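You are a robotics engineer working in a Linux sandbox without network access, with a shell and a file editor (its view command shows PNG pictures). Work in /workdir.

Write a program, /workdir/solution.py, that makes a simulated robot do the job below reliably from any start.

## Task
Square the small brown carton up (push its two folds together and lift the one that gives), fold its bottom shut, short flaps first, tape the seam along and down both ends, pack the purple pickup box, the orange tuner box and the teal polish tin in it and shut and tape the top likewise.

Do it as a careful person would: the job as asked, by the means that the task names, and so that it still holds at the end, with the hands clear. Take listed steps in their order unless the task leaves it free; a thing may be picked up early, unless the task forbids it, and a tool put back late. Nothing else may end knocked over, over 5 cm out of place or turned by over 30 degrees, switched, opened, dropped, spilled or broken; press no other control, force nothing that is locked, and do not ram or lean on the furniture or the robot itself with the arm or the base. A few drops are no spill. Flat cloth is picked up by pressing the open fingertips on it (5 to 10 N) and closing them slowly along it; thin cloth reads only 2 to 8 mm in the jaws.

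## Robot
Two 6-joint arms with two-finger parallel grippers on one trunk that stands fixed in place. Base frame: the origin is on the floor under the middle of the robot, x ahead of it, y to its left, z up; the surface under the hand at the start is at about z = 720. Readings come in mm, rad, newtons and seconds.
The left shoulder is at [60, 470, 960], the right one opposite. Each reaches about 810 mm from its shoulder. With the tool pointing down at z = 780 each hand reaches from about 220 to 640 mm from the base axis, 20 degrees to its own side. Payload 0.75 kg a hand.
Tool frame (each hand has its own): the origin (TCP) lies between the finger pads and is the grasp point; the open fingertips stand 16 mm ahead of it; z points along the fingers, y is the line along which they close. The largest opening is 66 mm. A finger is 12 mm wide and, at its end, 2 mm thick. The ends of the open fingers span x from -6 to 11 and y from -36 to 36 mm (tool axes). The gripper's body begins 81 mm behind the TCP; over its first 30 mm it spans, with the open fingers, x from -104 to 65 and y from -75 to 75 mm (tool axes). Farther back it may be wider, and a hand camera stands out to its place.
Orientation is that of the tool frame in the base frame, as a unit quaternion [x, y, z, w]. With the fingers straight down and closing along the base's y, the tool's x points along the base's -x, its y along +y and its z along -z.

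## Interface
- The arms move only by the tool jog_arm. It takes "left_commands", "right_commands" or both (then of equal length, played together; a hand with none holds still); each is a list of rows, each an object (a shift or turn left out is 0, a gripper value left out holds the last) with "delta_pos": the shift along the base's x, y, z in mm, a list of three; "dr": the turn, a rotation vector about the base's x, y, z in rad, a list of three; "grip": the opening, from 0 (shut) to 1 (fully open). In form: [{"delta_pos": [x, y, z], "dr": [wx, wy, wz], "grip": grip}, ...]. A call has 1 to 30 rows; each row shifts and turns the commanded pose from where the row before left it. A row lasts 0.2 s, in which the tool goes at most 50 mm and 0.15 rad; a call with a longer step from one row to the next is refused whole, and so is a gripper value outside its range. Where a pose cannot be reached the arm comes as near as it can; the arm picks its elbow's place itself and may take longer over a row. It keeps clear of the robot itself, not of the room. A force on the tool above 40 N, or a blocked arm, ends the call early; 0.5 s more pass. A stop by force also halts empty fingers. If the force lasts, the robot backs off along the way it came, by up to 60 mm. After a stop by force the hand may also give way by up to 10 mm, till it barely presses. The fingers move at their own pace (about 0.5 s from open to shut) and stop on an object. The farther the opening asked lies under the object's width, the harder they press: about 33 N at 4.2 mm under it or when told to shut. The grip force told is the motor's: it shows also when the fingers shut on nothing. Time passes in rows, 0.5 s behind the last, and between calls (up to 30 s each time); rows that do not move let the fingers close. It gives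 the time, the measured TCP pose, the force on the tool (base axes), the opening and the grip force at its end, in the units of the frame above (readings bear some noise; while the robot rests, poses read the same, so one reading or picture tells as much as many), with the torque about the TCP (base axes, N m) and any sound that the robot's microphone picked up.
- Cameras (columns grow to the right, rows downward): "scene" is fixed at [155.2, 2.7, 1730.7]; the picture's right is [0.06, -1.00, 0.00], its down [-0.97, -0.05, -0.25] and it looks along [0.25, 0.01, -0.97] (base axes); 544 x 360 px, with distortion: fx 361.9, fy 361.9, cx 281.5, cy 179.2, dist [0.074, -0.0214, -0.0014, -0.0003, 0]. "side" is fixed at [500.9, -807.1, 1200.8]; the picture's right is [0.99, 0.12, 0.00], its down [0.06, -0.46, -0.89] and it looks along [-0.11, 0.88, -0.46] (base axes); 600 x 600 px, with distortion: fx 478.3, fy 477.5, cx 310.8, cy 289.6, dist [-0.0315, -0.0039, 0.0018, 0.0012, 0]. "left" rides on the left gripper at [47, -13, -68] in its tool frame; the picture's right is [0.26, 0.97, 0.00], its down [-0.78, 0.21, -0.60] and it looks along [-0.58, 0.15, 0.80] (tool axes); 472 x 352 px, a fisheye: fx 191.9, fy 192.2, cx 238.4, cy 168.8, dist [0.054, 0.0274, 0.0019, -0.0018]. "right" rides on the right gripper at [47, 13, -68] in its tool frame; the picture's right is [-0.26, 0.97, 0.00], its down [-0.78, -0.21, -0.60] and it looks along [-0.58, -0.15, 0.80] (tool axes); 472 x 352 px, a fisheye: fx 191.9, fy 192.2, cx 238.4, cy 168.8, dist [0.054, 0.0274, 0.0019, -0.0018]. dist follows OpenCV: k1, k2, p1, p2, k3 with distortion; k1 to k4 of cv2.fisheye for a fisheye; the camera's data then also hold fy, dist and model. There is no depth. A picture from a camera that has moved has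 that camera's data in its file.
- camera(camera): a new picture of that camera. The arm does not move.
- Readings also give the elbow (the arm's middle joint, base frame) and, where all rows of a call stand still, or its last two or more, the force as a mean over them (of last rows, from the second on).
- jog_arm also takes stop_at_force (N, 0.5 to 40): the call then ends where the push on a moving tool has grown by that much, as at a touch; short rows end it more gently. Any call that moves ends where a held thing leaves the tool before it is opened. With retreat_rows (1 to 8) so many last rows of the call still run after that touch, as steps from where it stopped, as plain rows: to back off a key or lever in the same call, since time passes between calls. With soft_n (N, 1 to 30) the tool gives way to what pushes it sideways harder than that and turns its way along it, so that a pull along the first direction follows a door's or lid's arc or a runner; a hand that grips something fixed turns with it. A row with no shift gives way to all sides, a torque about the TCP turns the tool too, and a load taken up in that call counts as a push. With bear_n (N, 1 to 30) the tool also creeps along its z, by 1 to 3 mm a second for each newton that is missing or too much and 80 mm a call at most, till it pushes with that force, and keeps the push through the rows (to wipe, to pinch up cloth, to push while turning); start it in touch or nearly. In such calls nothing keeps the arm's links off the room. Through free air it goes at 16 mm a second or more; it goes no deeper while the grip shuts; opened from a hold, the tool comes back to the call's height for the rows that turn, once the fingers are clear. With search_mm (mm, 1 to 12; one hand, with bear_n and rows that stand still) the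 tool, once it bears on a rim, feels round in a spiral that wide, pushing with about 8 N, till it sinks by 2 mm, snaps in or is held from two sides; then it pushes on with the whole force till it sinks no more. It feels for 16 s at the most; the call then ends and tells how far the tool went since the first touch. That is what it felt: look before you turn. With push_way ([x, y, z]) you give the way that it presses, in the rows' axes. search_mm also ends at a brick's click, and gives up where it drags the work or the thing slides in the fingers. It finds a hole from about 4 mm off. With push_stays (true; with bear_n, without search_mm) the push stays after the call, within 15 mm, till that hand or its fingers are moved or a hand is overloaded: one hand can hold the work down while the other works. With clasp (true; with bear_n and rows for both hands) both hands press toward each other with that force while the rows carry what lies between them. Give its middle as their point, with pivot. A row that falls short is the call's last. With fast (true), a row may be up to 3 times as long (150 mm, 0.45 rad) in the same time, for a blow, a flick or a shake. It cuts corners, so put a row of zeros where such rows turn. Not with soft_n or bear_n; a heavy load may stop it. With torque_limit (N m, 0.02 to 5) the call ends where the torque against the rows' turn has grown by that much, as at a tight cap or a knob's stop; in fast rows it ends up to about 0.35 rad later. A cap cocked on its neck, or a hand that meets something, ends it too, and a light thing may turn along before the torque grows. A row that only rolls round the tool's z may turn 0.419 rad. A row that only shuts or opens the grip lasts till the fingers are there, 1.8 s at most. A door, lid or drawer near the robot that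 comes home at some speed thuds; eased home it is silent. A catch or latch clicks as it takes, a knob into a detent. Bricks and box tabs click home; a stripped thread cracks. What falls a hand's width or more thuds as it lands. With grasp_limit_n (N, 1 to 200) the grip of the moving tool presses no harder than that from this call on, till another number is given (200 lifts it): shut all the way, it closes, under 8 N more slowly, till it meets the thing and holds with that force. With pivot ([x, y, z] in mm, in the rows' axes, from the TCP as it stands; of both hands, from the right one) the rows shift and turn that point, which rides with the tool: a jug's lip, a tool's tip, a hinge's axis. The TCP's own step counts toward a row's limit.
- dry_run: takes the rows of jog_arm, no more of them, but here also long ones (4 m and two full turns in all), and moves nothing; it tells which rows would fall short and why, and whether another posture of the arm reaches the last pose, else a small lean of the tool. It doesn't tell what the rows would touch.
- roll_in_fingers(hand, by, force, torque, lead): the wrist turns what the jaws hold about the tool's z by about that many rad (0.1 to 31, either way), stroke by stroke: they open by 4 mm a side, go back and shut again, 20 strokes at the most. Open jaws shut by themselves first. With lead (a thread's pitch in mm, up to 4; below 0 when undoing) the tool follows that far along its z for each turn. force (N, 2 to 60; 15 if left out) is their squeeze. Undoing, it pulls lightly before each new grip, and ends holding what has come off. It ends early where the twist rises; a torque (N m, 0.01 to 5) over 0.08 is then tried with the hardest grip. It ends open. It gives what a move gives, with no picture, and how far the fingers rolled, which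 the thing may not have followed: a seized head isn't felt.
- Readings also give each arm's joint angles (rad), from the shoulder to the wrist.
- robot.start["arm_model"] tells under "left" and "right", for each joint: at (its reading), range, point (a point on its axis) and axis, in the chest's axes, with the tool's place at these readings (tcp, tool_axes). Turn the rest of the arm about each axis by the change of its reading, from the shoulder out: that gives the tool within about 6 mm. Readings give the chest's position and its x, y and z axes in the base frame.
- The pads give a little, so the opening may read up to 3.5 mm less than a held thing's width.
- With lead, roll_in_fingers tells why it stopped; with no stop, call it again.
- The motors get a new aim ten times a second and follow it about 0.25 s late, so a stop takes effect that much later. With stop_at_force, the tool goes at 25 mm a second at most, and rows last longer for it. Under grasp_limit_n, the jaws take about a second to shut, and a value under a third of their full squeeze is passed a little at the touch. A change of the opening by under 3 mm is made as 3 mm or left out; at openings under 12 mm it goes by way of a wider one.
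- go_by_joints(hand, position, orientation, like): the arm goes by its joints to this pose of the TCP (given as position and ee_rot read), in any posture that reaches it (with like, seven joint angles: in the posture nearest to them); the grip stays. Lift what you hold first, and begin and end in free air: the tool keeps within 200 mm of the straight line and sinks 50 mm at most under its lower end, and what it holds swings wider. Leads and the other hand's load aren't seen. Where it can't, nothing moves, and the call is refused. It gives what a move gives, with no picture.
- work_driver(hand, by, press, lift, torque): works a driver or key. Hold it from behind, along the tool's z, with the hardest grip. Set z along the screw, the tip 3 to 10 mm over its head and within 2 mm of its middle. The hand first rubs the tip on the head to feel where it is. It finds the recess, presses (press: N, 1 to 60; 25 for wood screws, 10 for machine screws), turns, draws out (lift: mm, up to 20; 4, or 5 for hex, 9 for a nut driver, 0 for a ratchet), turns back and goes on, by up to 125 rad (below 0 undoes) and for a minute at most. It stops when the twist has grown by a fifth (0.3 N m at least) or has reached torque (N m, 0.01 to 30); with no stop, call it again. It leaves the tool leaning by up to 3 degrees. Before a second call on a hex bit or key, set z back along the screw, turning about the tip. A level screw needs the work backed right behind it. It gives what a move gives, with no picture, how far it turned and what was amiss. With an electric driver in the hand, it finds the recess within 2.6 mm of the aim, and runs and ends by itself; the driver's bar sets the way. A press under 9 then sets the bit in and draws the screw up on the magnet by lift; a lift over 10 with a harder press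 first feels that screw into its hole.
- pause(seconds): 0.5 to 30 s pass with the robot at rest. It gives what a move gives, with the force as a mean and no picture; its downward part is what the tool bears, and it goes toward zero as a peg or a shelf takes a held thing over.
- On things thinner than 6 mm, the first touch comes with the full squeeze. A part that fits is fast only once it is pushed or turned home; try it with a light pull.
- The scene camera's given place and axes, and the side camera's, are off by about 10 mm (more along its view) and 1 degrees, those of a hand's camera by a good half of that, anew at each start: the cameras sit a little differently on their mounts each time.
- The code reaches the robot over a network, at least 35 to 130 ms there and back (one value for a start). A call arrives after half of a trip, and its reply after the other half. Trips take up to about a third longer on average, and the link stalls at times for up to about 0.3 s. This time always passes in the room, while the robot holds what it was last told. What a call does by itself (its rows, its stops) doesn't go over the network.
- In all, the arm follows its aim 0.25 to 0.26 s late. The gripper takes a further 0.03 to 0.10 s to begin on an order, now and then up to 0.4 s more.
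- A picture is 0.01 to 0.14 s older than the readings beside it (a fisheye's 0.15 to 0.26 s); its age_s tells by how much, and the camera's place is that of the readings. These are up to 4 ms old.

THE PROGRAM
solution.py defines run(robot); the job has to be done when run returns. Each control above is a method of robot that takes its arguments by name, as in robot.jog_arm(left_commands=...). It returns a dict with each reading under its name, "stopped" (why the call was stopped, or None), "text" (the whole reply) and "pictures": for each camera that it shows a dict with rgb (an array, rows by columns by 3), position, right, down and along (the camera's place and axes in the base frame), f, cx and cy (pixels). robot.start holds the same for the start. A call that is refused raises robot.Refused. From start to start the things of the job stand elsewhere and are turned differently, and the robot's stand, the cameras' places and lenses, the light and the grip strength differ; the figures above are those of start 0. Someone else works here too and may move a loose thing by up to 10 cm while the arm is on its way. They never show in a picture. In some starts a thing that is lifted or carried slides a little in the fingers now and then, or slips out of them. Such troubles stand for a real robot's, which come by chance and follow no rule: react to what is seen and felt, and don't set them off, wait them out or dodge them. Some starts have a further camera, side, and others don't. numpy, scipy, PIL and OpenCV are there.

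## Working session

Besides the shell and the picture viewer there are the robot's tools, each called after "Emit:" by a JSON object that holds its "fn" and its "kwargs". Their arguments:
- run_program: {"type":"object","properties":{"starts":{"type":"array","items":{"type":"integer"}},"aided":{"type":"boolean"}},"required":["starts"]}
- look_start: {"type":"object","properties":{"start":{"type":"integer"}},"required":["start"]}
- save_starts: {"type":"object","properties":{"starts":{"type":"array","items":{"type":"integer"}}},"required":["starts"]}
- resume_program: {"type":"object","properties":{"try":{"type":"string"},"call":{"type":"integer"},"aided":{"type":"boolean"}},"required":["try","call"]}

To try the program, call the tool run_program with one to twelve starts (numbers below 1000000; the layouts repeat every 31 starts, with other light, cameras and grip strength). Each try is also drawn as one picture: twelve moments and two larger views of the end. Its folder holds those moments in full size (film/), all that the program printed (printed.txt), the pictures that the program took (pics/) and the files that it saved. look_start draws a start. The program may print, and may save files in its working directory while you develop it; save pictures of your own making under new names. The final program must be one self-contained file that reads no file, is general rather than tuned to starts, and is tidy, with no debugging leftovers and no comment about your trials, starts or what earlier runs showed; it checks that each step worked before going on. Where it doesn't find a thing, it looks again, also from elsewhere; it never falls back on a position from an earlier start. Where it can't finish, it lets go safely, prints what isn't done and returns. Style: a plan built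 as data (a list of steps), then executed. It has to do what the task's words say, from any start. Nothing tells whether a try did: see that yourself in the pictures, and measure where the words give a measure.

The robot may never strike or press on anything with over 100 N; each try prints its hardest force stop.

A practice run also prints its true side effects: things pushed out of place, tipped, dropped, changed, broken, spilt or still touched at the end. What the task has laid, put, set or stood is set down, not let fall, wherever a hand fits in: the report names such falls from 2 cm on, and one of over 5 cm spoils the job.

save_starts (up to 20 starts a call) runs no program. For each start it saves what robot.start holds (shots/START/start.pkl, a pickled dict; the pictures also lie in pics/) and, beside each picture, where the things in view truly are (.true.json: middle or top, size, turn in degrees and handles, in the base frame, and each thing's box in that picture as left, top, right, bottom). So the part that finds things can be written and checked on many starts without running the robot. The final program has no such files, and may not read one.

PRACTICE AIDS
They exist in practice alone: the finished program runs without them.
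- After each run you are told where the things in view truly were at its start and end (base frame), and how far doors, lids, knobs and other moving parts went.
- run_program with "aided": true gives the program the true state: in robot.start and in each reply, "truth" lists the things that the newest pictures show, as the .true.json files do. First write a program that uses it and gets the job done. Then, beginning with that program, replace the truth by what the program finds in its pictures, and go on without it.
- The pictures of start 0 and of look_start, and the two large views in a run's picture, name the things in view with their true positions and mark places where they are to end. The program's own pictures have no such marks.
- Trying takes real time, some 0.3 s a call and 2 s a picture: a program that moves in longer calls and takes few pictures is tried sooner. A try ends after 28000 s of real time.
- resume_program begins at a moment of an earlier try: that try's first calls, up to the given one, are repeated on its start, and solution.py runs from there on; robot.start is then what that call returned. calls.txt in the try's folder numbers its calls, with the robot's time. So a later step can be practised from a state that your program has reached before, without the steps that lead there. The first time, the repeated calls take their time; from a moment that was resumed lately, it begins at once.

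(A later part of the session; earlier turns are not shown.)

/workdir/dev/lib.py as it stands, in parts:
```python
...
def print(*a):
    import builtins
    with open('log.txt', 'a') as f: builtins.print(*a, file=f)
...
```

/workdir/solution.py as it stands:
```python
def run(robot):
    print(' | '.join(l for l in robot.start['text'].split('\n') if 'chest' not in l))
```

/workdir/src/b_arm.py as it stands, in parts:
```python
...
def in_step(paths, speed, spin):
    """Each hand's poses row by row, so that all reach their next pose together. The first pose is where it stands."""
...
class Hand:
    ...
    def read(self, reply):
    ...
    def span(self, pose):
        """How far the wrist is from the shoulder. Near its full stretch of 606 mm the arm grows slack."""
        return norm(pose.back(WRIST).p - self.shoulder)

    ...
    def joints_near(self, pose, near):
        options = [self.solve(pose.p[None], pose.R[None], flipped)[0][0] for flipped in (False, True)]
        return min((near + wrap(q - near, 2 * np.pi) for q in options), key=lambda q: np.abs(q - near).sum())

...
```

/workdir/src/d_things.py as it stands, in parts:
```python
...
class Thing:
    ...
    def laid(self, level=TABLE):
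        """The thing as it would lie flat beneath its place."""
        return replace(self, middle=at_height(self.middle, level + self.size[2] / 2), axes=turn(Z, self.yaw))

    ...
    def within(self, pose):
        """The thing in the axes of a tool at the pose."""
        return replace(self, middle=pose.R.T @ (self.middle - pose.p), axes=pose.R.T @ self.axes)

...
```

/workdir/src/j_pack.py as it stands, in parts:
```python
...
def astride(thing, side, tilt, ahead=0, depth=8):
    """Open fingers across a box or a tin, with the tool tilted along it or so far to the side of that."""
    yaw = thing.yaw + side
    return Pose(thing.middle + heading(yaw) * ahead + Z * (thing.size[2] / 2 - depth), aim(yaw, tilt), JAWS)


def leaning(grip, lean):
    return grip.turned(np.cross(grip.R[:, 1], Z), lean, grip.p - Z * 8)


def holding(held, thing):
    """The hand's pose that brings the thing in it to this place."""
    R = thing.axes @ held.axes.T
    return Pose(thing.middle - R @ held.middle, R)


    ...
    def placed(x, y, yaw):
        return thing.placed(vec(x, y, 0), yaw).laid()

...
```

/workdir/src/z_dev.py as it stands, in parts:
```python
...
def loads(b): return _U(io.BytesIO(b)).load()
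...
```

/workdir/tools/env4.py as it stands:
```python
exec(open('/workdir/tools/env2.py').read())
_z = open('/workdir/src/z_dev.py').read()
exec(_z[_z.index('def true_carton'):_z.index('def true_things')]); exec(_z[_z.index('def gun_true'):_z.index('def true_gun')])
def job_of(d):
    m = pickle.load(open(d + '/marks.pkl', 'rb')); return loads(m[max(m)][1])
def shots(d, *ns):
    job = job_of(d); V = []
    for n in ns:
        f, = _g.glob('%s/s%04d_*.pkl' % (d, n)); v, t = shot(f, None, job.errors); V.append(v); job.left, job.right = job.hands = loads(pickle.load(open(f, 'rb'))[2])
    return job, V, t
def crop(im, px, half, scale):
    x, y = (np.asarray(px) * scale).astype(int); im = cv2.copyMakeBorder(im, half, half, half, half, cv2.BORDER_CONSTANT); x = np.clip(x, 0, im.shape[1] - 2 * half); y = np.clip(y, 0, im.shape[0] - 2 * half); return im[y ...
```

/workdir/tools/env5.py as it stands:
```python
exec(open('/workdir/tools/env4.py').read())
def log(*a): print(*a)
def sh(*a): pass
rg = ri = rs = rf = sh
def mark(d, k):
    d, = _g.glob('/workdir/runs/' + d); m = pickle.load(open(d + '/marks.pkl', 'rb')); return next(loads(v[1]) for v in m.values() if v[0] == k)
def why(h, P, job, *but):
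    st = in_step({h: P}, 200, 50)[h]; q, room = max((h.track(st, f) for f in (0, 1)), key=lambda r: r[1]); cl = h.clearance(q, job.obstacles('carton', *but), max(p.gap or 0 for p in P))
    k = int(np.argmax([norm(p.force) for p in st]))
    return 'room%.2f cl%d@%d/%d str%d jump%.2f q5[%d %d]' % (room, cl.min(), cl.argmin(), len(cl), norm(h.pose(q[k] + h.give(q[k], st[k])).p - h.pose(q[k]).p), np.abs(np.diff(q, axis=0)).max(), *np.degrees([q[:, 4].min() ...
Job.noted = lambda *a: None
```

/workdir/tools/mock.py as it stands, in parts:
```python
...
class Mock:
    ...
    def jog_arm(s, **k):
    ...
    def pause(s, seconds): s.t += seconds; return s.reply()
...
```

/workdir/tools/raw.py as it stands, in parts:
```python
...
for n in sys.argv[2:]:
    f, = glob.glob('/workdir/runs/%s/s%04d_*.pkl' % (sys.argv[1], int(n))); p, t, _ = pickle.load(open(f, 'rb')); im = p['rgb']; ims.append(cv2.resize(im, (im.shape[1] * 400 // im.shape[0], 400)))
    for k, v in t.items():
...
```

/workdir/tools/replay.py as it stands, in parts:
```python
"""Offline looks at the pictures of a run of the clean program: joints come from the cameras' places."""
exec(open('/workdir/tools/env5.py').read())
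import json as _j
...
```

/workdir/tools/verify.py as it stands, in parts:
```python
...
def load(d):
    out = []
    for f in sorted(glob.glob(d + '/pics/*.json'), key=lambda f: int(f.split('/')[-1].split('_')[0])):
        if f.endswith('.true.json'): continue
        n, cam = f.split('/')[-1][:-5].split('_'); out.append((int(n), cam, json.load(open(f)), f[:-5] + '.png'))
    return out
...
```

Emit:
{"fn": "resume_program", "kwargs": {"try": "108_start3120", "call": 67, "aided": false}}

```text
start 3120: the program ran to its end; ended at 140 s after 0 calls; force stops 0; side effects: order carton left bottom is still touched; order carton back top is still touched; picture: runs/111_start3120/film.png
truly, at the start (base frame, mm): small brown carton middle [410.0, -100.0, 722.0], turned -107.0 degrees; purple pickup box middle [380.0, 343.0, 749.0], turned 54.0 degrees; small brown carton inside top [368.0, -87.0, 793.0], turned -107.0 degrees; orange tuner box middle [455.0, 284.0, 751.0], turned 47.0 degrees; teal polish tin middle [529.0, 224.0, 754.0], turned 51.0 degrees; small brown carton left bottom flap middle [342.0, -42.0, 728.0], turned to 0.0 degrees (shut 90.0, open 0.0); small brown carton front bottom flap middle [328.0, -74.0, 722.0], turned to 0.0 degrees (shut 90.0, open 0.0); small brown carton left wall middle [421.0, -67.0, 728.0], turned to 2.0 degrees (shut 90.0, open 0.0); small brown carton back bottom flap middle [286.0, -208.0, 731.0], turned to 0.0 degrees (shut 90.0, open 0.0); small brown carton back wall middle [369.0, -234.0, 731.0], turned to 178.0 degrees (shut 90.0, open 0.0); order board middle [455.0, 284.0, 724.0], turned 51.0 degrees; small brown carton left top flap middle [499.0, -91.0, 728.0], turned to 0.0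 degrees (shut 90.0, open 0.0); small brown carton right bottom flap middle [279.0, -243.0, 724.0], turned to -0.0 degrees (shut 90.0, open 0.0); small brown carton front top flap middle [493.0, -126.0, 722.0], turned to 0.0 degrees (shut 90.0, open 0.0); small brown carton right wall middle [358.0, -267.0, 724.0], turned to 2.0 degrees (shut 90.0, open 0.0); small brown carton back top flap middle [451.0, -259.0, 731.0], turned to 0.0 degrees (shut 90.0, open 0.0)
truly, at the end (base frame, mm): small brown carton middle [411.0, -101.0, 722.0], turned -107.0 degrees; purple pickup box middle [380.0, 343.0, 749.0], turned 54.0 degrees; small brown carton inside top [368.0, -88.0, 794.0], turned -107.0 degrees; orange tuner box middle [455.0, 284.0, 751.0], turned 47.0 degrees; teal polish tin middle [529.0, 224.0, 754.0], turned 51.0 degrees; small brown carton back top flap middle [451.0, -260.0, 730.0], turned to 0.6 degrees (shut 90.0, open 0.0); small brown carton left bottom flap middle [343.0, -43.0, 728.0], turned to 0.4 degrees (shut 90.0, open 0.0); small brown carton right top flap middle [437.0, -293.0, 724.0], turned to -0.1 degrees (shut 90.0, open 0.0); small brown carton back wall middle [369.0, -234.0, 731.0], turned to 178.0 degrees (shut 90.0, open 0.0); small brown carton right wall middle [358.0, -268.0, 724.0], turned to 2.0 degrees (shut 90.0, open 0.0); small brown carton front bottom flap middle [328.0, -75.0, 722.0], turned to -0.0 degrees (shut 90.0, open 0.0); small brown carton left wall middle [421.0, -68.0, 728.0], turned to 2.0 degrees (shut 90.0, open 0.0); small brown carton back bottom flap middle [286.0, -209.0, 731.0], turned to 0.0 degrees (shut 90.0, open 0.0); small brown carton right bottom flap middle [280.0, -243.0, 724.0], turned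 to -0.0 degrees (shut 90.0, open 0.0); small brown carton front top flap middle [493.0, -127.0, 722.0], turned to 0.0 degrees (shut 90.0, open 0.0); small brown carton left top flap middle [500.0, -92.0, 728.0], turned to 0.0 degrees (shut 90.0, open 0.0)
truly, parts that move: small brown carton left bottom flap turns from 90 (shut) to 0 (open) degrees: 0 at the start, 0 to 0.4 on the way, 0.4 at the end; small brown carton front bottom flap turns from 90 (shut) to 0 (open) degrees: 0 at the start, 0 to 0 on the way, -0 at the end; small brown carton left wall turns from 90 (shut) to 0 (open) degrees: 2 at the start, 2 to 2 on the way, 2 at the end; small brown carton back bottom flap turns from 90 (shut) to 0 (open) degrees: 0 at the start, 0 to 0 on the way, 0 at the end; small brown carton back wall turns from 90 (shut) to 0 (open) degrees: 178 at the start, 178 to 178 on the way, 178 at the end; small brown carton left top flap turns from 90 (shut) to 0 (open) degrees: 0 at the start, 0 to 0 on the way, 0 at the end; small brown carton right bottom flap turns from 90 (shut) to 0 (open) degrees: -0 at the start, -0 to -0 on the way, -0 at the end; small brown carton front top flap turns from 90 (shut) to 0 (open) degrees: 0 at the start, 0 to 0 on the way, 0 at the end
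clock: 140.3 | left_position: [336.9, 3.6, 743.8] | left_ee_rot: [0.602, 0.793, -0.054, 0.07] | left_ft_force: [-0.5, 0.2, 0.8] | left_moment: [0.06, 0.03, 0.0] | left_opening: 66.0 | left_gripper_force: 0.0 | left_joint angles: [1.016, 0.846, 0.0, 1.34, 0.072, 0.787, -0.328] | left_elbow: [199.0, 244.8, 1114.0] | right_position: [412.8, -255.8, 750.7] | right_ee_rot: [0.828, -0.553, -0.082, -0.028] | right_ft_force: [-0.7, -0.7, 4.3] | right_moment: [0.01, -0.18, -0.03] | right_opening: 65.5 | right_gripper_force: 0.0 | right_joint angles: [0.463, 0.606, 0.0, 1.815, 0.246, 0.77, -1.682] | right_elbow: [257.1, -371.8, 1173.1] | right joints allow a turn about the tool's z of: [4.712, -1.396] | stopped in row 3 (right hand): the force on the tool changed by as much as was asked; the commanded pose now lies on the row's line, as far along as the tool got
```

Emit:
{"fn": "resume_program", "kwargs": {"try": "108_start3120", "call": 68, "aided": false}}

```text
start 3120: the program ran to its end; ended at 144 s after 0 calls; force stops 1, the hardest at 40 N; side effects: order carton back top is still touched; picture: runs/112_start3120/film.png
truly, at the start (base frame, mm): small brown carton middle [410.0, -100.0, 722.0], turned -107.0 degrees; purple pickup box middle [380.0, 343.0, 749.0], turned 54.0 degrees; small brown carton inside top [368.0, -87.0, 793.0], turned -107.0 degrees; orange tuner box middle [455.0, 284.0, 751.0], turned 47.0 degrees; teal polish tin middle [529.0, 224.0, 754.0], turned 51.0 degrees; small brown carton left bottom flap middle [342.0, -42.0, 728.0], turned to 0.0 degrees (shut 90.0, open 0.0); small brown carton front bottom flap middle [328.0, -74.0, 722.0], turned to 0.0 degrees (shut 90.0, open 0.0); small brown carton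 left wall middle [421.0, -67.0, 728.0], turned to 2.0 degrees (shut 90.0, open 0.0); small brown carton back bottom flap middle [286.0, -208.0, 731.0], turned to 0.0 degrees (shut 90.0, open 0.0); small brown carton back wall middle [369.0, -234.0, 731.0], turned to 178.0 degrees (shut 90.0, open 0.0); order board middle [455.0, 284.0, 724.0], turned 51.0 degrees; small brown carton left top flap middle [499.0, -91.0, 728.0], turned to 0.0 degrees (shut 90.0, open 0.0); small brown carton right bottom flap middle [279.0, -243.0, 724.0], turned to -0.0 degrees (shut 90.0, open 0.0); small brown carton front top flap middle [493.0, -126.0, 722.0], turned to 0.0 degrees (shut 90.0, open 0.0); small brown carton right wall middle [358.0, -267.0, 724.0], turned to 2.0 degrees (shut 90.0, open 0.0); small brown carton back top flap middle [451.0, -259.0, 731.0], turned to 0.0 degrees (shut 90.0, open 0.0)
truly, at the end (base frame, mm): small brown carton middle [442.0, -47.0, 725.0], turned -89.0 degrees; purple pickup box middle [380.0, 343.0, 749.0], turned 54.0 degrees; small brown carton inside top [397.0, -50.0, 797.0], turned -89.0 degrees; orange tuner box middle [455.0, 284.0, 751.0], turned 47.0 degrees; teal polish tin middle [529.0, 224.0, 754.0], turned 51.0 degrees; small brown carton back top flap middle [531.0, -185.0, 729.0], turned to 0.4 degrees (shut 90.0, open 0.0); small brown carton right top flap middle [528.0, -220.0, 722.0], turned to 0.1 degrees (shut 90.0, open 0.0); small brown carton back wall middle [445.0, -187.0, 729.0], turned to 178.0 degrees (shut 90.0, open 0.0); small brown carton right wall middle [446.0, -222.0, 722.0], turned to 2.0 degrees (shut 90.0, open 0.0); small brown carton left bottom flap middle [358.0, -14.0, 733.0], turned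 to 0.3 degrees (shut 90.0, open 0.0); small brown carton front bottom flap middle [355.0, -49.0, 726.0], turned to 0.0 degrees (shut 90.0, open 0.0); small brown carton left wall middle [441.0, -12.0, 733.0], turned to 2.0 degrees (shut 90.0, open 0.0); small brown carton back bottom flap middle [359.0, -189.0, 729.0], turned to 0.0 degrees (shut 90.0, open 0.0); small brown carton right bottom flap middle [363.0, -223.0, 722.0], turned to -0.0 degrees (shut 90.0, open 0.0); small brown carton front top flap middle [528.0, -44.0, 725.0], turned to 0.1 degrees (shut 90.0, open 0.0); small brown carton left top flap middle [523.0, -10.0, 733.0], turned to -0.1 degrees (shut 90.0, open 0.0)
truly, parts that move: small brown carton left bottom flap turns from 90 (shut) to 0 (open) degrees: 0 at the start, 0 to 0.4 on the way, 0.3 at the end; small brown carton front bottom flap turns from 90 (shut) to 0 (open) degrees: 0 at the start, 0 to 0 on the way, 0 at the end; small brown carton left wall turns from 90 (shut) to 0 (open) degrees: 2 at the start, 2 to 2 on the way, 2 at the end; small brown carton back bottom flap turns from 90 (shut) to 0 (open) degrees: 0 at the start, 0 to 0 on the way, 0 at the end; small brown carton back wall turns from 90 (shut) to 0 (open) degrees: 178 at the start, 178 to 178 on the way, 178 at the end; small brown carton left top flap turns from 90 (shut) to 0 (open) degrees: 0 at the start, -0.1 to 0 on the way, -0.1 at the end; small brown carton right bottom flap turns from 90 (shut) to 0 (open) degrees: -0 at the start, -0 to -0 on the way, -0 at the end; small brown carton front top flap turns from 90 (shut) to 0 (open) degrees: 0 at the start, 0 to 0.1 on the way, 0.1 at the end
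clock: 144.4 | left_position: [334.7, 47.3, 738.1] | left_ee_rot: [0.487, 0.869, -0.034, 0.074] | left_ft_force: [-1.5, 2.1, 0.2] | left_moment: [-0.04, -0.05, 0.0] | left_opening: 66.0 | left_gripper_force: 0.0 | left_joint angles: [0.998, 0.759, 0.0, 1.548, -0.014, 0.674, -0.016] | left_elbow: [195.0, 259.8, 1137.0] | right_position: [493.6, -190.3, 749.2] | right_ee_rot: [0.896, -0.436, -0.082, -0.019] | right_ft_force: [2.2, 0.4, 5.4] | right_moment: [-0.02, -0.1, 0.0] | right_opening: 65.5 | right_gripper_force: 0.0 | right_joint angles: [0.513, 0.892, 0.0, 1.223, 0.175, 1.094, -1.81] | right_elbow: [296.1, -336.8, 1102.1] | left joints allow a turn about the tool's z of: [2.967, -2.967] | right joints allow a turn about the tool's z of: [4.712, -1.222] | stops so far: 1, the hardest at 40 N | stopped in row 18 (right hand): the force on the tool passed its limit at 40 N (the readings are from after the stop); the commanded pose is now the measured one
```

```bash
cd /workdir && cp sol_106.py solution.py; ls runs/108_start3122/pics | grep png | sort -n | sed 's/.png//' | awk -F_ '$1>490 && $1<700' | tr '\n' ' '; echo;  sed -n '500,620p' runs/108_start3122/calls.txt | awk '{printf "%s:%s:%s ", $1,$2,substr($4,1,3)}'; grep -c "" /dev/null; grep -H "blocked" runs/09*/log.txt runs/10*/log.txt | grep -v ' ! ' | cut -c1-150
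```

```text
491_side 492_left 493_right 506_scene 507_side 512_scene 513_side 526_scene 527_side 529_scene 530_side 531_left 533_scene 534_side 535_left 539_left 559_scene 560_side 562_scene 563_side 564_left 566_scene 567_side 568_left 572_left 595_scene 596_side 598_scene 599_side 600_left 602_scene 603_side 604_left 608_left 626_scene 627_side 628_left 630_scene 631_side 632_left 636_right 641_scene 642_side 644_scene 645_side 646_left 648_scene 649_side 650_left 654_left 671_scene 672_side 673_left 675_scene 676_side 677_left 681_right 
500:954.5:cam 501:963.1:jog 502:964.8:jog 503:965.9:pau 504:966.0:cam 505:968.1:jog 506:968.9:jog 507:970.3:jog 508:971.4:jog 509:973.1:jog 510:973.9:jog 511:974.7:jog 512:977.9:jog 513:981.8:jog 514:982.6:jog 515:983.4:jog 516:984.4:jog 517:986.5:jog 518:987.3:jog 519:988.2:jog 520:990.8:jog 521:997.6:jog 522:1000.0:jog 523:1000.8:go_ 524:1000.9:cam 525:1000.9:cam 526:1007.6:pau 527:1007.7:cam 528:1007.7:cam 529:1007.8:cam 530:1009.1:pau 531:1009.2:cam 532:1009.2:cam 533:1009.3:cam 534:1018.1:jog 535:1019.9:jog 536:1021.0:pau 537:1021.0:cam 538:1023.1:jog 539:1023.9:jog 540:1024.6:jog 541:1026.0:jog 542:1027.0:jog 543:1028.7:jog 544:1029.6:jog 545:1030.5:jog 546:1033.8:jog 547:1037.8:jog 548:1038.7:jog 549:1039.5:jog 550:1040.4:jog 551:1041.6:jog 552:1042.6:jog 553:1044.3:jog 554:1045.1:jog 555:1046.0:jog 556:1048.6:jog 557:1055.4:jog 558:1057.5:jog 559:1058.4:go_ 560:1058.4:cam 561:1058.5:cam 562:1065.4:pau 563:1065.5:cam 564:1065.5:cam 565:1065.6:cam 566:1066.9:pau 567:1067.0:cam 568:1067.1:cam 569:1067.1:cam 570:1076.0:jog 571:1077.8:jog 572:1078.9:pau 573:1079.1:cam 574:1081.2:jog 575:1082.0:jog 576:1082.7:jog 577:1084.1:jog 578:1085.3:jog 579:1089.1:jog 580:1090.8:jog 581:1091.6:jog 582:1092.4:jog 583:1093.3:jog 584:1094.6:jog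 585:1095.4:jog 586:1096.4:jog 587:1097.7:jog 588:1104.6:jog 589:1106.6:jog 590:1107.6:pau 591:1107.7:cam 592:1107.8:cam 593:1107.8:cam 594:1109.1:pau 595:1109.2:cam 596:1109.2:cam 597:1109.3:cam 598:1116.2:jog 599:1117.5:jog 600:1118.6:pau 601:1118.6:cam 602:1120.4:jog 603:1121.2:jog 604:1123.8:jog 605:1129.8:jog 606:1129.9:cam 607:1130.0:cam 608:1136.6:pau 609:1136.7:cam 610:1136.8:cam 611:1136.8:cam 612:1138.1:pau 613:1138.2:cam 614:1138.3:cam 615:1138.3:cam 616:1147.4:jog 617:1148.7:jog 618:1149.8:pau 619:1149.8:cam 620:1152.1:jog 0
runs/093_start116/log.txt:479 pack the purple box: stopped in row 7 (left hand): the arm was blocked; the commanded pose is now the measured one
runs/105_start3091/log.txt:511 pack the purple box: stopped in row 7 (left hand): the arm was blocked; the commanded pose is now the measured one
```

View /workdir/runs/108_start3122/film.png

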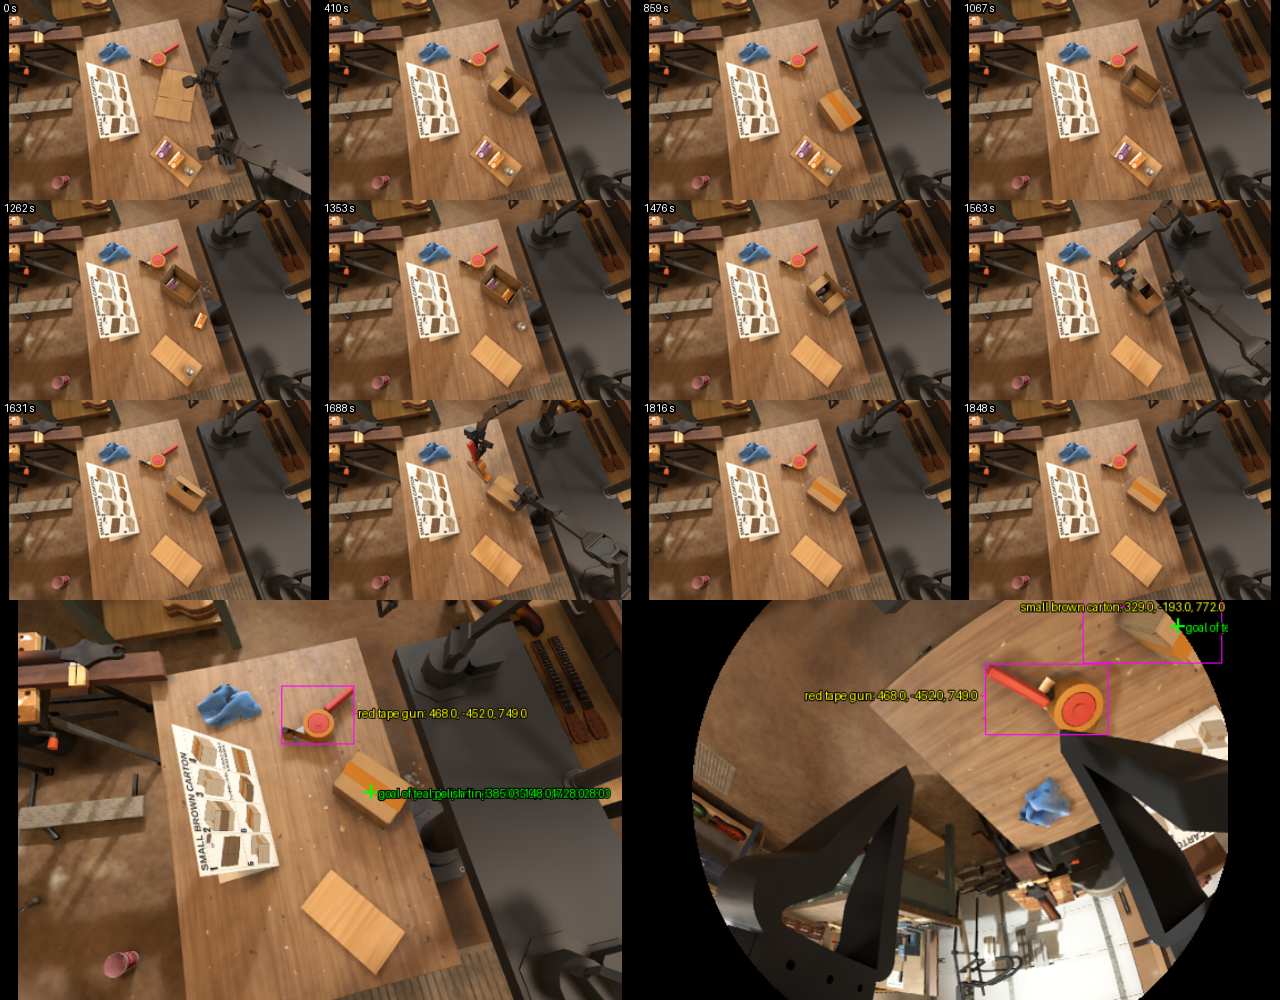

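```bash
cd /workdir && grep -B12 -A32 "pack the purple box: stopped in row 7" runs/105_start3091/log.txt | cut -c1-200; grep -B7 -A18 "pack the purple box: stopped in row 7" runs/093_start116/log.txt | cut -c1-200
```

```text
481 near l e[1 1 0] f[2 -1 -1] o40 r e[1 -1 -2] f[-2 -3 0] o40 C[368 -7 772] d-72 th87
483 shoved l e[5 3 -1] f[-5 9 5] o41 r e[2 -1 -1] f[-2 -6 0] o40 C[420 -191 773] d-52 th87
484  ! stopped in row 1 (left hand): the held thing left the tool; the commanded pose is now the measured one 
487  resync left [5 -4 11]
493  look carton m0.62 n187 err [1 0 0] th0 [2 -2 1 2] C[419 -191 772] d-52 th87
497  look purple m0.75 n59 err [2 -1 0]
501  look purple m0.76 n59 err [2 -1 -1]
501  spot [340 45 230] 0 -24 12 2.61
505  close purple box 1.23 [1 -1 0]
509 astride l e[1 1 -2] f[-5 3 1] o66 in [-7 -3 8] C [-155 359] z [729.0, 769.0] tilt 0 dy0 C[419 -191] d-52 
510 held l e[1 0 -2] f[-2 0 2] o57 in [-6 -3 8] C [-154 360] z [729.0, 769.0] tilt 0 dy0 C[419 -191] d-52 
511  ! stopped in row 7 (left hand): the arm was blocked; the commanded pose is now the measured one 
511 pack the purple box: stopped in row 7 (left hand): the arm was blocked; the commanded pose is now the measured one
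511 TROUBLE [('pack', 2676), ('pass_on', 2628), ('move', 386), ('send', 361)] 
516  l e[1 1 0] f[-3 3 -1] o54 r e[0 0 0] f[0 -1 1] C[419 -191 772] d-52 th87 B[90 0 90 90]
522 low l e[-1 5 -4] f[6 -4 -6] o54 in [0 -3 3] C [-160 365] z [739.0, 787.0] tilt 7 dy1 C[419 -191] d-52 
527 down l e[0 0 3] f[-7 5 3] o54 in [0 -3 3] C [-160 368] z [729.0, 776.0] tilt 7 dy1 C[419 -191] d-52 
528 open l e[2 2 2] f[-6 4 1] o66 in [-3 -2 5] C [-160 368] z [729.0, 769.0] tilt 0 dy0 C[419 -191] d-52 
533  look carton m0.64 n186 err [1 0 0] th0 [2 -2 0 2] C[419 -191 772] d-52 th87
537  look purple m0.69 n56 err [5 -1 -1]
541  look purple m0.73 n58 err [2 -1 0]
541  spot [340 45 230] 0 -24 12 2.00
545  close purple box 1.29 [1 0 0]
548 astride l e[0 0 -1] f[-5 3 2] o66 in [-5 -3 9] C [-163 366] z [729.0, 769.0] tilt 0 dy0 C[419 -191] d-52 
549 held l e[2 -1 -1] f[-2 1 3] o58 in [-6 -4 8] C [-162 367] z [729.0, 769.0] tilt 0 dy0 C[419 -191] d-52 
551 low l e[0 0 0] f[-2 3 -1] o57 in [-6 -4 10] C [-238 80] z [720.0, 780.0] tilt 12 dy1 C[419 -191] d-52 
554 down l e[3 -1 -1] f[-2 4 2] o55 in [-5 -4 8] C [-231 81] z [720.0, 763.0] tilt 3 dy0 C[419 -191] d-52 
555 open l e[4 -1 -1] f[-1 1 0] o66 in [-7 -4 9] C [-231 81] z [720.0, 760.0] tilt 0 dy1 C[419 -191] d-52 
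562  look purple m0.80 n37 err [2 0 -1]
566  look purple m0.79 n37 err [2 0 -1]
570  close purple box 1.43 [-1 0 0]
573 astride r e[0 1 1] f[-1 -4 1] o66 in [27 1 6] C [-231 81] z [720.0, 760.0] tilt 0 dy1 C[419 -191] d-52 
574 held r e[1 2 1] f[-3 -6 3] o54 in [28 2 6] C [-232 82] z [720.0, 760.0] tilt 0 dy0 C[419 -191] d-52 
577 over r e[-1 0 -1] f[4 3 -3] o54 in [26 3 5] C [10 6] z [908.0, 950.0] tilt 1 dy0 C[419 -191] d-52 
579 inside r e[1 0 1] f[-2 -2 -2] o54 in [27 3 5] C [11 7] z [796.0, 837.0] tilt 1 dy1 C[419 -191] d-52 
581 down r e[-2 0 2] f[0 0 -1] o54 in [27 2 5] C [10 4] z [737.0, 778.0] tilt 1 dy0 C[419 -191] d-52 
582 open r e[-3 0 1] f[-1 -1 1] o66 in [32 3 16] C [9 4] z [724.0, 767.0] tilt 4 dy0 C[419 -191] d-52 
586 again r e[-1 1 -1] f[0 0 5] o54 in [30 1 13] C [9 4] z [724.0, 767.0] tilt 4 dy0 C[419 -191] d-52 
587 at end r e[-1 1 -2] f[-2 -2 -2] o54 in [29 1 12] C [58 7] z [732.0, 790.0] tilt 21 dy0 C[419 -191] d-52 
588 open r e[-1 1 -2] f[-2 -2 1] o66 in [34 4 26] C [62 7] z [727.0, 767.0] tilt 0 dy-1 C[419 -190] d-52 
593  look carton m0.65 n185 err [1 1 0] th0 [3 -2 0 2] C[419 -190 772] d-52 th88
594  look purple m0.75 n28 err [1 1 0]
594 == 9 pack the orange box t1119
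598  look orange m0.73 n62 err [2 -1 -1]
602  look orange m0.73 n62 err [2 -1 -1]
467  look purple m0.85 n43 err [1 0 0]
467  spot [318 45 255] 0 -12 12 1.61
472  look purple m0.70 n104 err [1 -1 0]
474  look purple m0.66 n99 err [2 -1 0]
477 astride l e[0 -1 0] f[-4 5 2] o66 in [-4 -3 11] C [-140 190] z [729.0, 769.0] tilt 0 dy0 C[416 -209] d-52 
478 held l e[2 -2 0] f[0 0 4] o57 in [-5 -3 10] C [-139 189] z [729.0, 769.0] tilt 0 dy0 C[416 -209] d-52 
479  ! stopped in row 7 (left hand): the arm was blocked; the commanded pose is now the measured one 
479 pack the purple box: stopped in row 7 (left hand): the arm was blocked; the commanded pose is now the measured one
479 TROUBLE [('pack', 2501), ('pass_on', 2457), ('move', 361), ('send', 356)] 
483  l e[0 0 0] f[2 -1 -3] o55 r e[0 0 0] f[1 0 0] C[416 -209 772] d-52 th87
486  ! left hand out of reach, approached as far as the arm can: row 11 (row 11: the arm is stretched; short by 7.0 mm and 0.0 rad)
486 letting go: a pose was out of reach
492 low l e[3 0 1] f[1 -2 -3] o55 in [0 -3 4] C [-136 196] z [744.0, 794.0] tilt 10 dy-2 C[416 -209] d-52 
495 down l e[2 2 0] f[-4 5 -1] o55 in [1 -3 5] C [-138 200] z [733.0, 782.0] tilt 9 dy-2 C[416 -209] d-52 
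496 open l e[4 0 4] f[-5 4 1] o66 in [-2 -5 16] C [-136 199] z [729.0, 769.0] tilt 0 dy-2 C[416 -209] d-52 
500  look carton m0.73 n113 err [0 1 0] th0 [1 -2 0 3] C[415 -209 772] d-52 th88
503  look purple m0.86 n43 err [3 0 -1]
506  look purple m0.90 n43 err [1 0 0]
506  spot [318 45 75] 180 24 -12 1.42
510  look purple m0.76 n91 err [1 0 0]
512  look purple m0.71 n85 err [2 0 0]
516 astride l e[0 1 0] f[-3 5 1] o66 in [7 0 10] C [-136 199] z [729.0, 769.0] tilt 0 dy-1 C[416 -209] d-52 
517 held l e[1 -1 0] f[-5 5 3] o57 in [6 3 10] C [-137 200] z [729.0, 769.0] tilt 0 dy-1 C[416 -209] d-52 
521 low l e[-1 1 -1] f[-2 4 -1] o57 in [5 -2 12] C [-263 75] z [726.0, 775.0] tilt 9 dy-1 C[416 -209] d-52 
524 down l e[1 1 -3] f[-3 4 4] o54 in [4 -3 9] C [-263 76] z [720.0, 761.0] tilt 1 dy0 C[416 -209] d-52 
525 open l e[0 2 -5] f[-1 2 1] o66 in [3 -2 7] C [-263 76] z [720.0, 760.0] tilt 0 dy0 C[416 -209] d-52 
```

```bash
cd /workdir && cat > /tmp/b1.py <<'E'
exec(open('/workdir/tools/env5.py').read())
np.set_printoptions(precision=2, suppress=True, linewidth=200)
for d, n, n2, spot, side, tilt, lean in (('105_start3091', 505, 516, (340, 45, 230), 0, -24, 12), ('093_start116', 474, 483, (318, 45, 255), 0, -12, 12)):
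    job = mark(d, 8); f = sorted(_g.glob('/workdir/runs/%s/s%04d_*.pkl' % (d, n)))[0]
    p, t, h = pickle.load(open(f, 'rb')); job.left, job.right = job.hands = loads(h); hand = job.left
    T = t['purple pickup box']; thing = job.things['purple box'].placed(vec(*T['centre']), T['yaw']); print(thing.middle, thing.yaw, job.things['purple box'].yaw)
    level = astride(thing, side, tilt); grip = leaning(level, lean); held = thing.within(level); goal = thing.placed(vec(*spot[:2], 0), spot[2]).laid()
    path = [grip, grip + Z * 62, holding(held, goal) + Z * 75]
    rows = in_step({hand: path}, 120, 35)[hand]; q = hand.joints; print('now', q - hand.zero_error)
    for r in rows[:14]:
        q = hand.joints_near(r, q); print(r.p.round(), q - hand.zero_error, '%.0f' % hand.span(r))
    f = sorted(_g.glob('/workdir/runs/%s/s%04d_*.pkl' % (d, n2)))[0]; h = loads(pickle.load(open(f, 'rb'))[2])[0]; print('stopped at', h.at.p, h.joints - h.zero_error)
E
python3 /tmp/b1.py
```

```text
[604. 149. 749.] -140.0000000000007 -140.70709466659085
now [ 0.68  0.92  1.04 -0.43  1.   -1.49]
[603. 150. 761.] [ 0.64  1.07  0.88 -0.43  0.97 -1.5 ] 571
[603. 150. 781.] [ 0.64  1.04  0.88 -0.42  1.   -1.52] 571
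[603. 150. 802.] [ 0.64  1.    0.88 -0.41  1.03 -1.53] 571
[603. 150. 823.] [ 0.64  0.97  0.87 -0.4   1.07 -1.55] 572
[581. 142. 823.] [ 0.68  0.93  0.94 -0.42  1.08 -1.49] 565
[559. 133. 824.] [ 0.72  0.9   1.   -0.43  1.09 -1.44] 558
[537. 124. 824.] [ 0.76  0.87  1.05 -0.44  1.11 -1.38] 552
[515. 115. 824.] [ 0.8   0.85  1.09 -0.45  1.13 -1.33] 547
[493. 106. 825.] [ 0.84  0.83  1.12 -0.45  1.16 -1.28] 543
[471.  98. 825.] [ 0.88  0.82  1.14 -0.44  1.19 -1.23] 540
[450.  89. 825.] [ 0.92  0.81  1.16 -0.44  1.22 -1.19] 538
[428.  80. 826.] [ 0.96  0.81  1.17 -0.43  1.26 -1.15] 536
[406.  71. 826.] [ 1.01  0.8   1.17 -0.42  1.29 -1.11] 536
[384.  63. 826.] [ 1.05  0.8   1.17 -0.4   1.33 -1.07] 536
stopped at [572.96 160.99 755.62] [ 0.67  1.08  0.87 -0.42  1.14 -1.52]
[481.  12. 749.] -161.0000000000003 -161.31381697934023
now [ 0.85  0.87  1.   -0.1   1.04 -1.97]
[480.  14. 761.] [ 0.86  1.04  0.91 -0.12  0.95 -1.93] 567
[480.  14. 781.] [ 0.86  1.    0.91 -0.12  0.98 -1.94] 567
[480.  14. 802.] [ 0.86  0.97  0.9  -0.11  1.02 -1.95] 568
[480.  14. 823.] [ 0.86  0.94  0.88 -0.11  1.07 -1.95] 570
[462.  17. 823.] [ 0.89  0.9   0.94 -0.14  1.08 -1.8 ] 563
[444.  21. 824.] [ 0.91  0.88  0.99 -0.17  1.11 -1.66] 558
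[426.  24. 824.] [ 0.94  0.85  1.03 -0.19  1.14 -1.52] 553
[408.  28. 825.] [ 0.97  0.84  1.06 -0.19  1.18 -1.39] 549
[390.  31. 825.] [ 0.99  0.82  1.09 -0.19  1.22 -1.26] 545
[372.  35. 826.] [ 1.01  0.8   1.12 -0.18  1.26 -1.14] 541
[354.  38. 826.] [ 1.03  0.79  1.14 -0.17  1.29 -1.02] 538
[336.  42. 827.] [ 1.05  0.77  1.17 -0.15  1.32 -0.9 ] 534
[318.  45. 827.] [ 1.07  0.76  1.2  -0.12  1.35 -0.79] 530
stopped at [445.05  39.37 755.28] [ 0.89  1.04  0.9  -0.15  1.17 -1.71]
```

```bash
cd /workdir && cat > probe.py <<'E'
def show(tag, r):
    print(tag, r['left_position'], r['left_joint angles'], r['left_ft_force'], r['left_opening'], (r['stopped'] or '')[:70])
def run(robot):
    show('start', robot.start)
    for k in range(6):
        r = robot.jog_arm(left_commands=[{'delta_pos': [0, 0, 6]}] * 2); show('up12', r)
        if r['stopped']: break
    show('wait', robot.pause(seconds=2))
    for k in range(4):
        r = robot.jog_arm(left_commands=[{'delta_pos': [-4.3, 2.5, 0]}] * 2); show('in10', r)
        if r['stopped']: break
E
cp probe.py solution.py
```

```text
(no output)
```

Emit:
{"fn": "resume_program", "kwargs": {"try": "108_start3122", "call": 511, "aided": false}}

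```text
start 3122: the program ran to its end; ended at 985 s after 11 calls; force stops 1, the hardest at 40 N; side effects: order pickup is still touched; picture: runs/113_start3122/film.png
truly, at the start (base frame, mm): small brown carton middle [466.0, -117.0, 722.0], turned -115.0 degrees; purple pickup box middle [604.0, 149.0, 749.0], turned -140.0 degrees; small brown carton inside top [425.0, -99.0, 793.0], turned -115.0 degrees; orange tuner box middle [547.0, 225.0, 751.0], turned -147.0 degrees; teal polish tin middle [490.0, 300.0, 754.0], turned -143.0 degrees; small brown carton front bottom flap middle [387.0, -81.0, 722.0], turned to 0.0 degrees (shut 90.0, open 0.0); small brown carton left bottom flap middle [406.0, -51.0, 728.0], turned to 0.0 degrees (shut 90.0, open 0.0); small brown carton back bottom flap middle [329.0, -208.0, 731.0], turned to 0.0 degrees (shut 90.0, open 0.0); small brown carton left wall middle [480.0, -85.0, 728.0], turned to 2.0 degrees (shut 90.0, open 0.0); small brown carton right bottom flap middle [318.0, -242.0, 724.0], turned to -0.0 degrees (shut 90.0, open 0.0); small brown carton back wall middle [407.0, -244.0, 731.0], turned to 178.0 degrees (shut 90.0, open 0.0); small brown carton right wall middle [392.0, -276.0, 724.0], turned to 2.0 degrees (shut 90.0, open 0.0); small brown carton left top flap middle [555.0, -120.0, 728.0], turned to 0.0 degrees (shut 90.0, open 0.0); small brown carton front top flap middle [544.0, -153.0, 722.0], turned to 0.0 degrees (shut 90.0, open 0.0); order board middle [547.0, 225.0, 724.0], turned -143.0 degrees; small brown carton back top flap middle [485.0, -280.0, 731.0], turned to 0.0 degrees (shut 90.0, open 0.0)
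truly, at the end (base frame, mm): small brown carton middle [356.0, -244.0, 772.0], turned 128.0 degrees; purple pickup box middle [548.0, 188.0, 816.0], turned -138.0 degrees; small brown carton inside top [413.0, -199.0, 728.0], turned 128.0 degrees; orange tuner box middle [543.0, 227.0, 751.0], turned -150.0 degrees; teal polish tin middle [489.0, 301.0, 754.0], turned -143.0 degrees; order board middle [546.0, 225.0, 724.0], turned -143.0 degrees; small brown carton back top flap middle [464.0, -150.0, 859.0], turned to 0.8 degrees (shut 90.0, open 0.0); small brown carton back wall middle [465.0, -150.0, 772.0], turned to 92.7 degrees (shut 90.0, open 0.0); small brown carton right top flap middle [344.0, -113.0, 855.0], turned to 0.1 degrees (shut 90.0, open 0.0); small brown carton right wall middle [344.0, -113.0, 772.0], turned to 87.3 degrees (shut 90.0, open 0.0); small brown carton right bottom flap middle [368.0, -140.0, 726.0], turned to 89.9 degrees (shut 90.0, open 0.0); small brown carton back bottom flap middle [437.0, -172.0, 722.0], turned to 90.2 degrees (shut 90.0, open 0.0); small brown carton front top flap middle [356.0, -244.0, 859.0], turned to -0.1 degrees (shut 90.0, open 0.0); small brown carton left top flap middle [477.0, -280.0, 855.0], turned to -0.0 degrees (shut 90.0, open 0.0); red tape gun middle [474.0, -460.0, 749.0], turned 21.0 degrees; small brown carton front bottom flap middle [384.0, -222.0, 722.0], turned to 90.2 degrees (shut 90.0, open 0.0)
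truly, parts that move: small brown carton front bottom flap turns from 90 (shut) to 0 (open) degrees: 0 at the start, 0 to 90.3 on the way, 90.2 at the end; small brown carton left bottom flap turns from 90 (shut) to 0 (open) degrees: 0 at the start, -2.6 to 124.4 on the way, 89.9 at the end; small brown carton back bottom flap turns from 90 (shut) to 0 (open) degrees: 0 at the start, -1.2 to 90.3 on the way, 90.2 at the end; small brown carton left wall turns from 90 (shut) to 0 (open) degrees: 2 at the start, 2 to 135 on the way, 87.3 at the end; small brown carton right bottom flap turns from 90 (shut) to 0 (open) degrees: -0 at the start, -5.1 to 122.6 on the way, 89.9 at the end; small brown carton back wall turns from 90 (shut) to 0 (open) degrees: 178 at the start, 45 to 178 on the way, 92.7 at the end; small brown carton right wall turns from 90 (shut) to 0 (open) degrees: 2 at the start, 2 to 135 on the way, 87.3 at the end; small brown carton left top flap turns from 90 (shut) to 0 (open) degrees: 0 at the start, -0.1 to 0 on the way, -0 at the end
start [574.1, 169.0, 755.0] [0.651, 1.098, 0.0, 0.824, -0.401, 1.168, -1.55] [-2.8, 2.4, -2.9] 54.5 
up12 [572.8, 169.8, 756.6] [0.651, 1.098, 0.0, 0.817, -0.398, 1.185, -1.56] [2.5, -1.8, -4.7] 54.5 
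up12 [571.5, 170.4, 763.6] [0.651, 1.086, 0.0, 0.817, -0.394, 1.204, -1.567] [1.7, -1.4, -5.2] 54.5 
up12 [571.4, 170.9, 774.2] [0.651, 1.066, 0.0, 0.815, -0.391, 1.225, -1.578] [1.3, -1.3, -5.6] 54.5 
up12 [572.1, 170.2, 786.3] [0.651, 1.054, 0.0, 0.801, -0.387, 1.25, -1.59] [1.0, -1.3, -4.3] 54.5 
up12 [573.0, 169.8, 797.8] [0.651, 1.04, 0.0, 0.787, -0.384, 1.276, -1.6] [2.4, -1.6, -4.5] 54.5 
up12 [573.4, 169.4, 810.1] [0.651, 1.026, 0.0, 0.773, -0.382, 1.302, -1.609] [0.7, -1.0, -5.7] 54.5 
wait [574.0, 169.2, 811.9] [0.651, 1.025, 0.0, 0.771, -0.382, 1.304, -1.611] [1.5, -1.9, -5.4] 54.5 
in10 [567.4, 173.4, 815.4] [0.649, 0.974, 0.0, 0.86, -0.382, 1.265, -1.593] [6.6, -4.2, -4.9] 54.5 
in10 [559.8, 179.4, 816.3] [0.649, 0.925, 0.0, 0.953, -0.387, 1.223, -1.573] [6.4, -4.6, -4.5] 54.5 
in10 [551.3, 184.7, 817.7] [0.651, 0.878, 0.0, 1.038, -0.394, 1.187, -1.555] [6.3, -4.9, -4.2] 54.5 
in10 [542.8, 189.6, 818.4] [0.654, 0.84, 0.0, 1.114, -0.4, 1.155, -1.536] [5.0, -4.4, -5.7] 54.5
```

```bash
cd /workdir && cat > probe.py <<'E'
def show(tag, r):
    print(tag, r['left_position'], r['left_joint angles'], r['left_ft_force'], r['left_opening'], (r['stopped'] or '')[:70])
def run(robot):
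    show('start', robot.start)
    show('up62 fast', robot.jog_arm(left_commands=[{'delta_pos': [0, 0, 24]}] * 3))
    show('wait', robot.pause(seconds=0.5))
    show('wait', robot.pause(seconds=2))
    show('across', robot.jog_arm(left_commands=[{'delta_pos': [-22, -8.5, 0]}] * 5))
E
cp probe.py solution.py
```

```text
(no output)
```

Emit:
{"fn": "resume_program", "kwargs": {"try": "108_start3122", "call": 508, "aided": false}}

```text
start 3122: the program ran to its end; ended at 976 s after 4 calls; force stops 1, the hardest at 40 N; side effects: order pickup is still touched; picture: runs/114_start3122/film.png
truly, at the start (base frame, mm): small brown carton middle [466.0, -117.0, 722.0], turned -115.0 degrees; purple pickup box middle [604.0, 149.0, 749.0], turned -140.0 degrees; small brown carton inside top [425.0, -99.0, 793.0], turned -115.0 degrees; orange tuner box middle [547.0, 225.0, 751.0], turned -147.0 degrees; teal polish tin middle [490.0, 300.0, 754.0], turned -143.0 degrees; small brown carton front bottom flap middle [387.0, -81.0, 722.0], turned to 0.0 degrees (shut 90.0, open 0.0); small brown carton left bottom flap middle [406.0, -51.0, 728.0], turned to 0.0 degrees (shut 90.0, open 0.0); small brown carton back bottom flap middle [329.0, -208.0, 731.0], turned to 0.0 degrees (shut 90.0, open 0.0); small brown carton left wall middle [480.0, -85.0, 728.0], turned to 2.0 degrees (shut 90.0, open 0.0); small brown carton right bottom flap middle [318.0, -242.0, 724.0], turned to -0.0 degrees (shut 90.0, open 0.0); small brown carton back wall middle [407.0, -244.0, 731.0], turned to 178.0 degrees (shut 90.0, open 0.0); small brown carton right wall middle [392.0, -276.0, 724.0], turned to 2.0 degrees (shut 90.0, open 0.0); small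 brown carton left top flap middle [555.0, -120.0, 728.0], turned to 0.0 degrees (shut 90.0, open 0.0); small brown carton front top flap middle [544.0, -153.0, 722.0], turned to 0.0 degrees (shut 90.0, open 0.0); order board middle [547.0, 225.0, 724.0], turned -143.0 degrees; small brown carton back top flap middle [485.0, -280.0, 731.0], turned to 0.0 degrees (shut 90.0, open 0.0)
truly, at the end (base frame, mm): small brown carton middle [356.0, -244.0, 772.0], turned 128.0 degrees; purple pickup box middle [492.0, 109.0, 802.0], turned -139.0 degrees; small brown carton inside top [413.0, -199.0, 728.0], turned 128.0 degrees; orange tuner box middle [547.0, 225.0, 751.0], turned -147.0 degrees; teal polish tin middle [490.0, 300.0, 754.0], turned -143.0 degrees; order board middle [547.0, 225.0, 724.0], turned -143.0 degrees; small brown carton back wall middle [465.0, -150.0, 772.0], turned to 92.7 degrees (shut 90.0, open 0.0); small brown carton back top flap middle [464.0, -150.0, 859.0], turned to 0.8 degrees (shut 90.0, open 0.0); small brown carton right wall middle [344.0, -113.0, 772.0], turned to 87.3 degrees (shut 90.0, open 0.0); small brown carton right top flap middle [344.0, -113.0, 855.0], turned to 0.1 degrees (shut 90.0, open 0.0); small brown carton right bottom flap middle [368.0, -140.0, 726.0], turned to 89.9 degrees (shut 90.0, open 0.0); small brown carton back bottom flap middle [437.0, -172.0, 722.0], turned to 90.2 degrees (shut 90.0, open 0.0); small brown carton front bottom flap middle [384.0, -222.0, 722.0], turned to 90.2 degrees (shut 90.0, open 0.0); small brown carton left bottom flap middle [454.0, -254.0, 726.0], turned to 89.9 degrees (shut 90.0, open 0.0); small brown carton front top flap middle [356.0, -244.0, 859.0], turned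 to -0.1 degrees (shut 90.0, open 0.0); small brown carton left wall middle [477.0, -280.0, 772.0], turned to 87.3 degrees (shut 90.0, open 0.0)
truly, parts that move: small brown carton front bottom flap turns from 90 (shut) to 0 (open) degrees: 0 at the start, 0 to 90.3 on the way, 90.2 at the end; small brown carton left bottom flap turns from 90 (shut) to 0 (open) degrees: 0 at the start, -2.6 to 124.4 on the way, 89.9 at the end; small brown carton back bottom flap turns from 90 (shut) to 0 (open) degrees: 0 at the start, -1.2 to 90.3 on the way, 90.2 at the end; small brown carton left wall turns from 90 (shut) to 0 (open) degrees: 2 at the start, 2 to 135 on the way, 87.3 at the end; small brown carton right bottom flap turns from 90 (shut) to 0 (open) degrees: -0 at the start, -5.1 to 122.6 on the way, 89.9 at the end; small brown carton back wall turns from 90 (shut) to 0 (open) degrees: 178 at the start, 45 to 178 on the way, 92.7 at the end; small brown carton right wall turns from 90 (shut) to 0 (open) degrees: 2 at the start, 2 to 135 on the way, 87.3 at the end; small brown carton left top flap turns from 90 (shut) to 0 (open) degrees: 0 at the start, -0.1 to 0 on the way, -0 at the end
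start [600.8, 155.3, 757.3] [0.634, 1.122, 0.0, 0.771, -0.394, 1.059, -1.58] [-1.7, 0.8, 2.1] 56.8 
up62 fast [597.1, 158.3, 801.1] [0.632, 1.063, 0.0, 0.737, -0.365, 1.187, -1.637] [0.8, 0.3, -4.9] 56.4 
wait [597.0, 158.3, 801.7] [0.632, 1.061, 0.0, 0.735, -0.365, 1.189, -1.639] [2.5, -1.7, -4.4] 56.4 
wait [597.5, 158.2, 803.3] [0.632, 1.059, 0.0, 0.733, -0.365, 1.189, -1.639] [1.9, -1.7, -4.4] 56.4 
across [489.6, 115.5, 811.0] [0.82, 0.81, 0.0, 1.203, -0.435, 1.049, -1.354] [3.2, -4.9, -4.9] 56.4
```

```bash
cd /workdir && cp sol_106.py solution.py && grep -H "tape the .*: " runs/09[3-9]*/log.txt runs/10*/log.txt runs/10*/printed.txt | grep -v "left the tool" | cut -c1-140; ls -d runs/09[3-9]* runs/10[0-8]* | wc -l
```

```text
runs/093_start120/log.txt:346 tape the bottom: the roller is not where it should be on the carton
runs/093_start96/log.txt:386 tape the bottom: a pose was out of reach
runs/095_start128/log.txt:334 tape the bottom: stopped in row 3 (left hand): the force on the tool passed its limit at 40 N (the readings ar
runs/095_start139/log.txt:413 tape the bottom: the roller does not come to rest on the end
runs/095_start139/log.txt:635 tape the bottom: the tape does not hold the seam and both ends
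runs/095_start151/log.txt:386 tape the bottom: the tape does not hold the seam and both ends
runs/097_start3013/log.txt:977 tape the top: the tape does not hold the seam and both ends
runs/099_start3049/log.txt:310 tape the bottom: stopped in row 8 (right hand): the force on the tool passed its limit at 40 N (the readings 
runs/099_start3049/log.txt:435 tape the bottom: the tape does not hold the seam and both ends
runs/099_start3057/log.txt:393 tape the bottom: the roller does not come to rest on the end
runs/102_start3071/log.txt:501 tape the bottom: the tape does not take hold
runs/102_start3088/log.txt:894 tape the top: the roller is not where it should be on the carton
runs/102_start3088/log.txt:912 tape the top: a pose was out of reach
runs/102_start3088/log.txt:928 tape the top: a pose was out of reach
runs/104_start3074/log.txt:407 tape the bottom: the tape does not hold the seam and both ends
runs/104_start3074/log.txt:523 tape the bottom: the tape does not hold the seam and both ends
runs/104_start3074/log.txt:639 tape the bottom: the tape does not hold the seam and both ends
runs/104_start3074/log.txt:753 tape the bottom: the tape does not hold the seam and both ends
runs/104_start3074/log.txt:871 tape the bottom: the tape does not hold the seam and both ends
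runs/104_start3079/log.txt:955 tape the top: the tape does not take hold
runs/104_start3079/log.txt:1080 tape the top: the tape does not take hold
runs/104_start3080/log.txt:418 tape the bottom: the gun is not to be seen
runs/104_start3080/log.txt:960 tape the top: the gun is not to be seen
runs/104_start3082/log.txt:289 tape the bottom: the gun has moved
runs/105_start3094/log.txt:902 tape the top: the tape does not hold the seam and both ends
runs/105_start3096/log.txt:844 tape the top: the tape does not take hold
runs/107_start3109/log.txt:421 tape the bottom: the tape does not hold the seam and both ends
runs/107_start3110/log.txt:889 tape the top: the roller is not where it should be on the carton
runs/106_start3110/printed.txt:tape the bottom: the tape does not hold the seam and both ends
runs/106_start3110/printed.txt:tape the top: the tape does not hold the seam and both ends
runs/106_start3110/printed.txt:tape the top: the tape does not hold the seam and both ends
runs/108_start3118/printed.txt:tape the top: the roller is not where it should be on the carton
runs/108_start3118/printed.txt:tape the top: the carton has moved
runs/108_start3118/printed.txt:tape the top: the carton has moved
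runs/108_start3118/printed.txt:tape the top: the carton has moved
139
```

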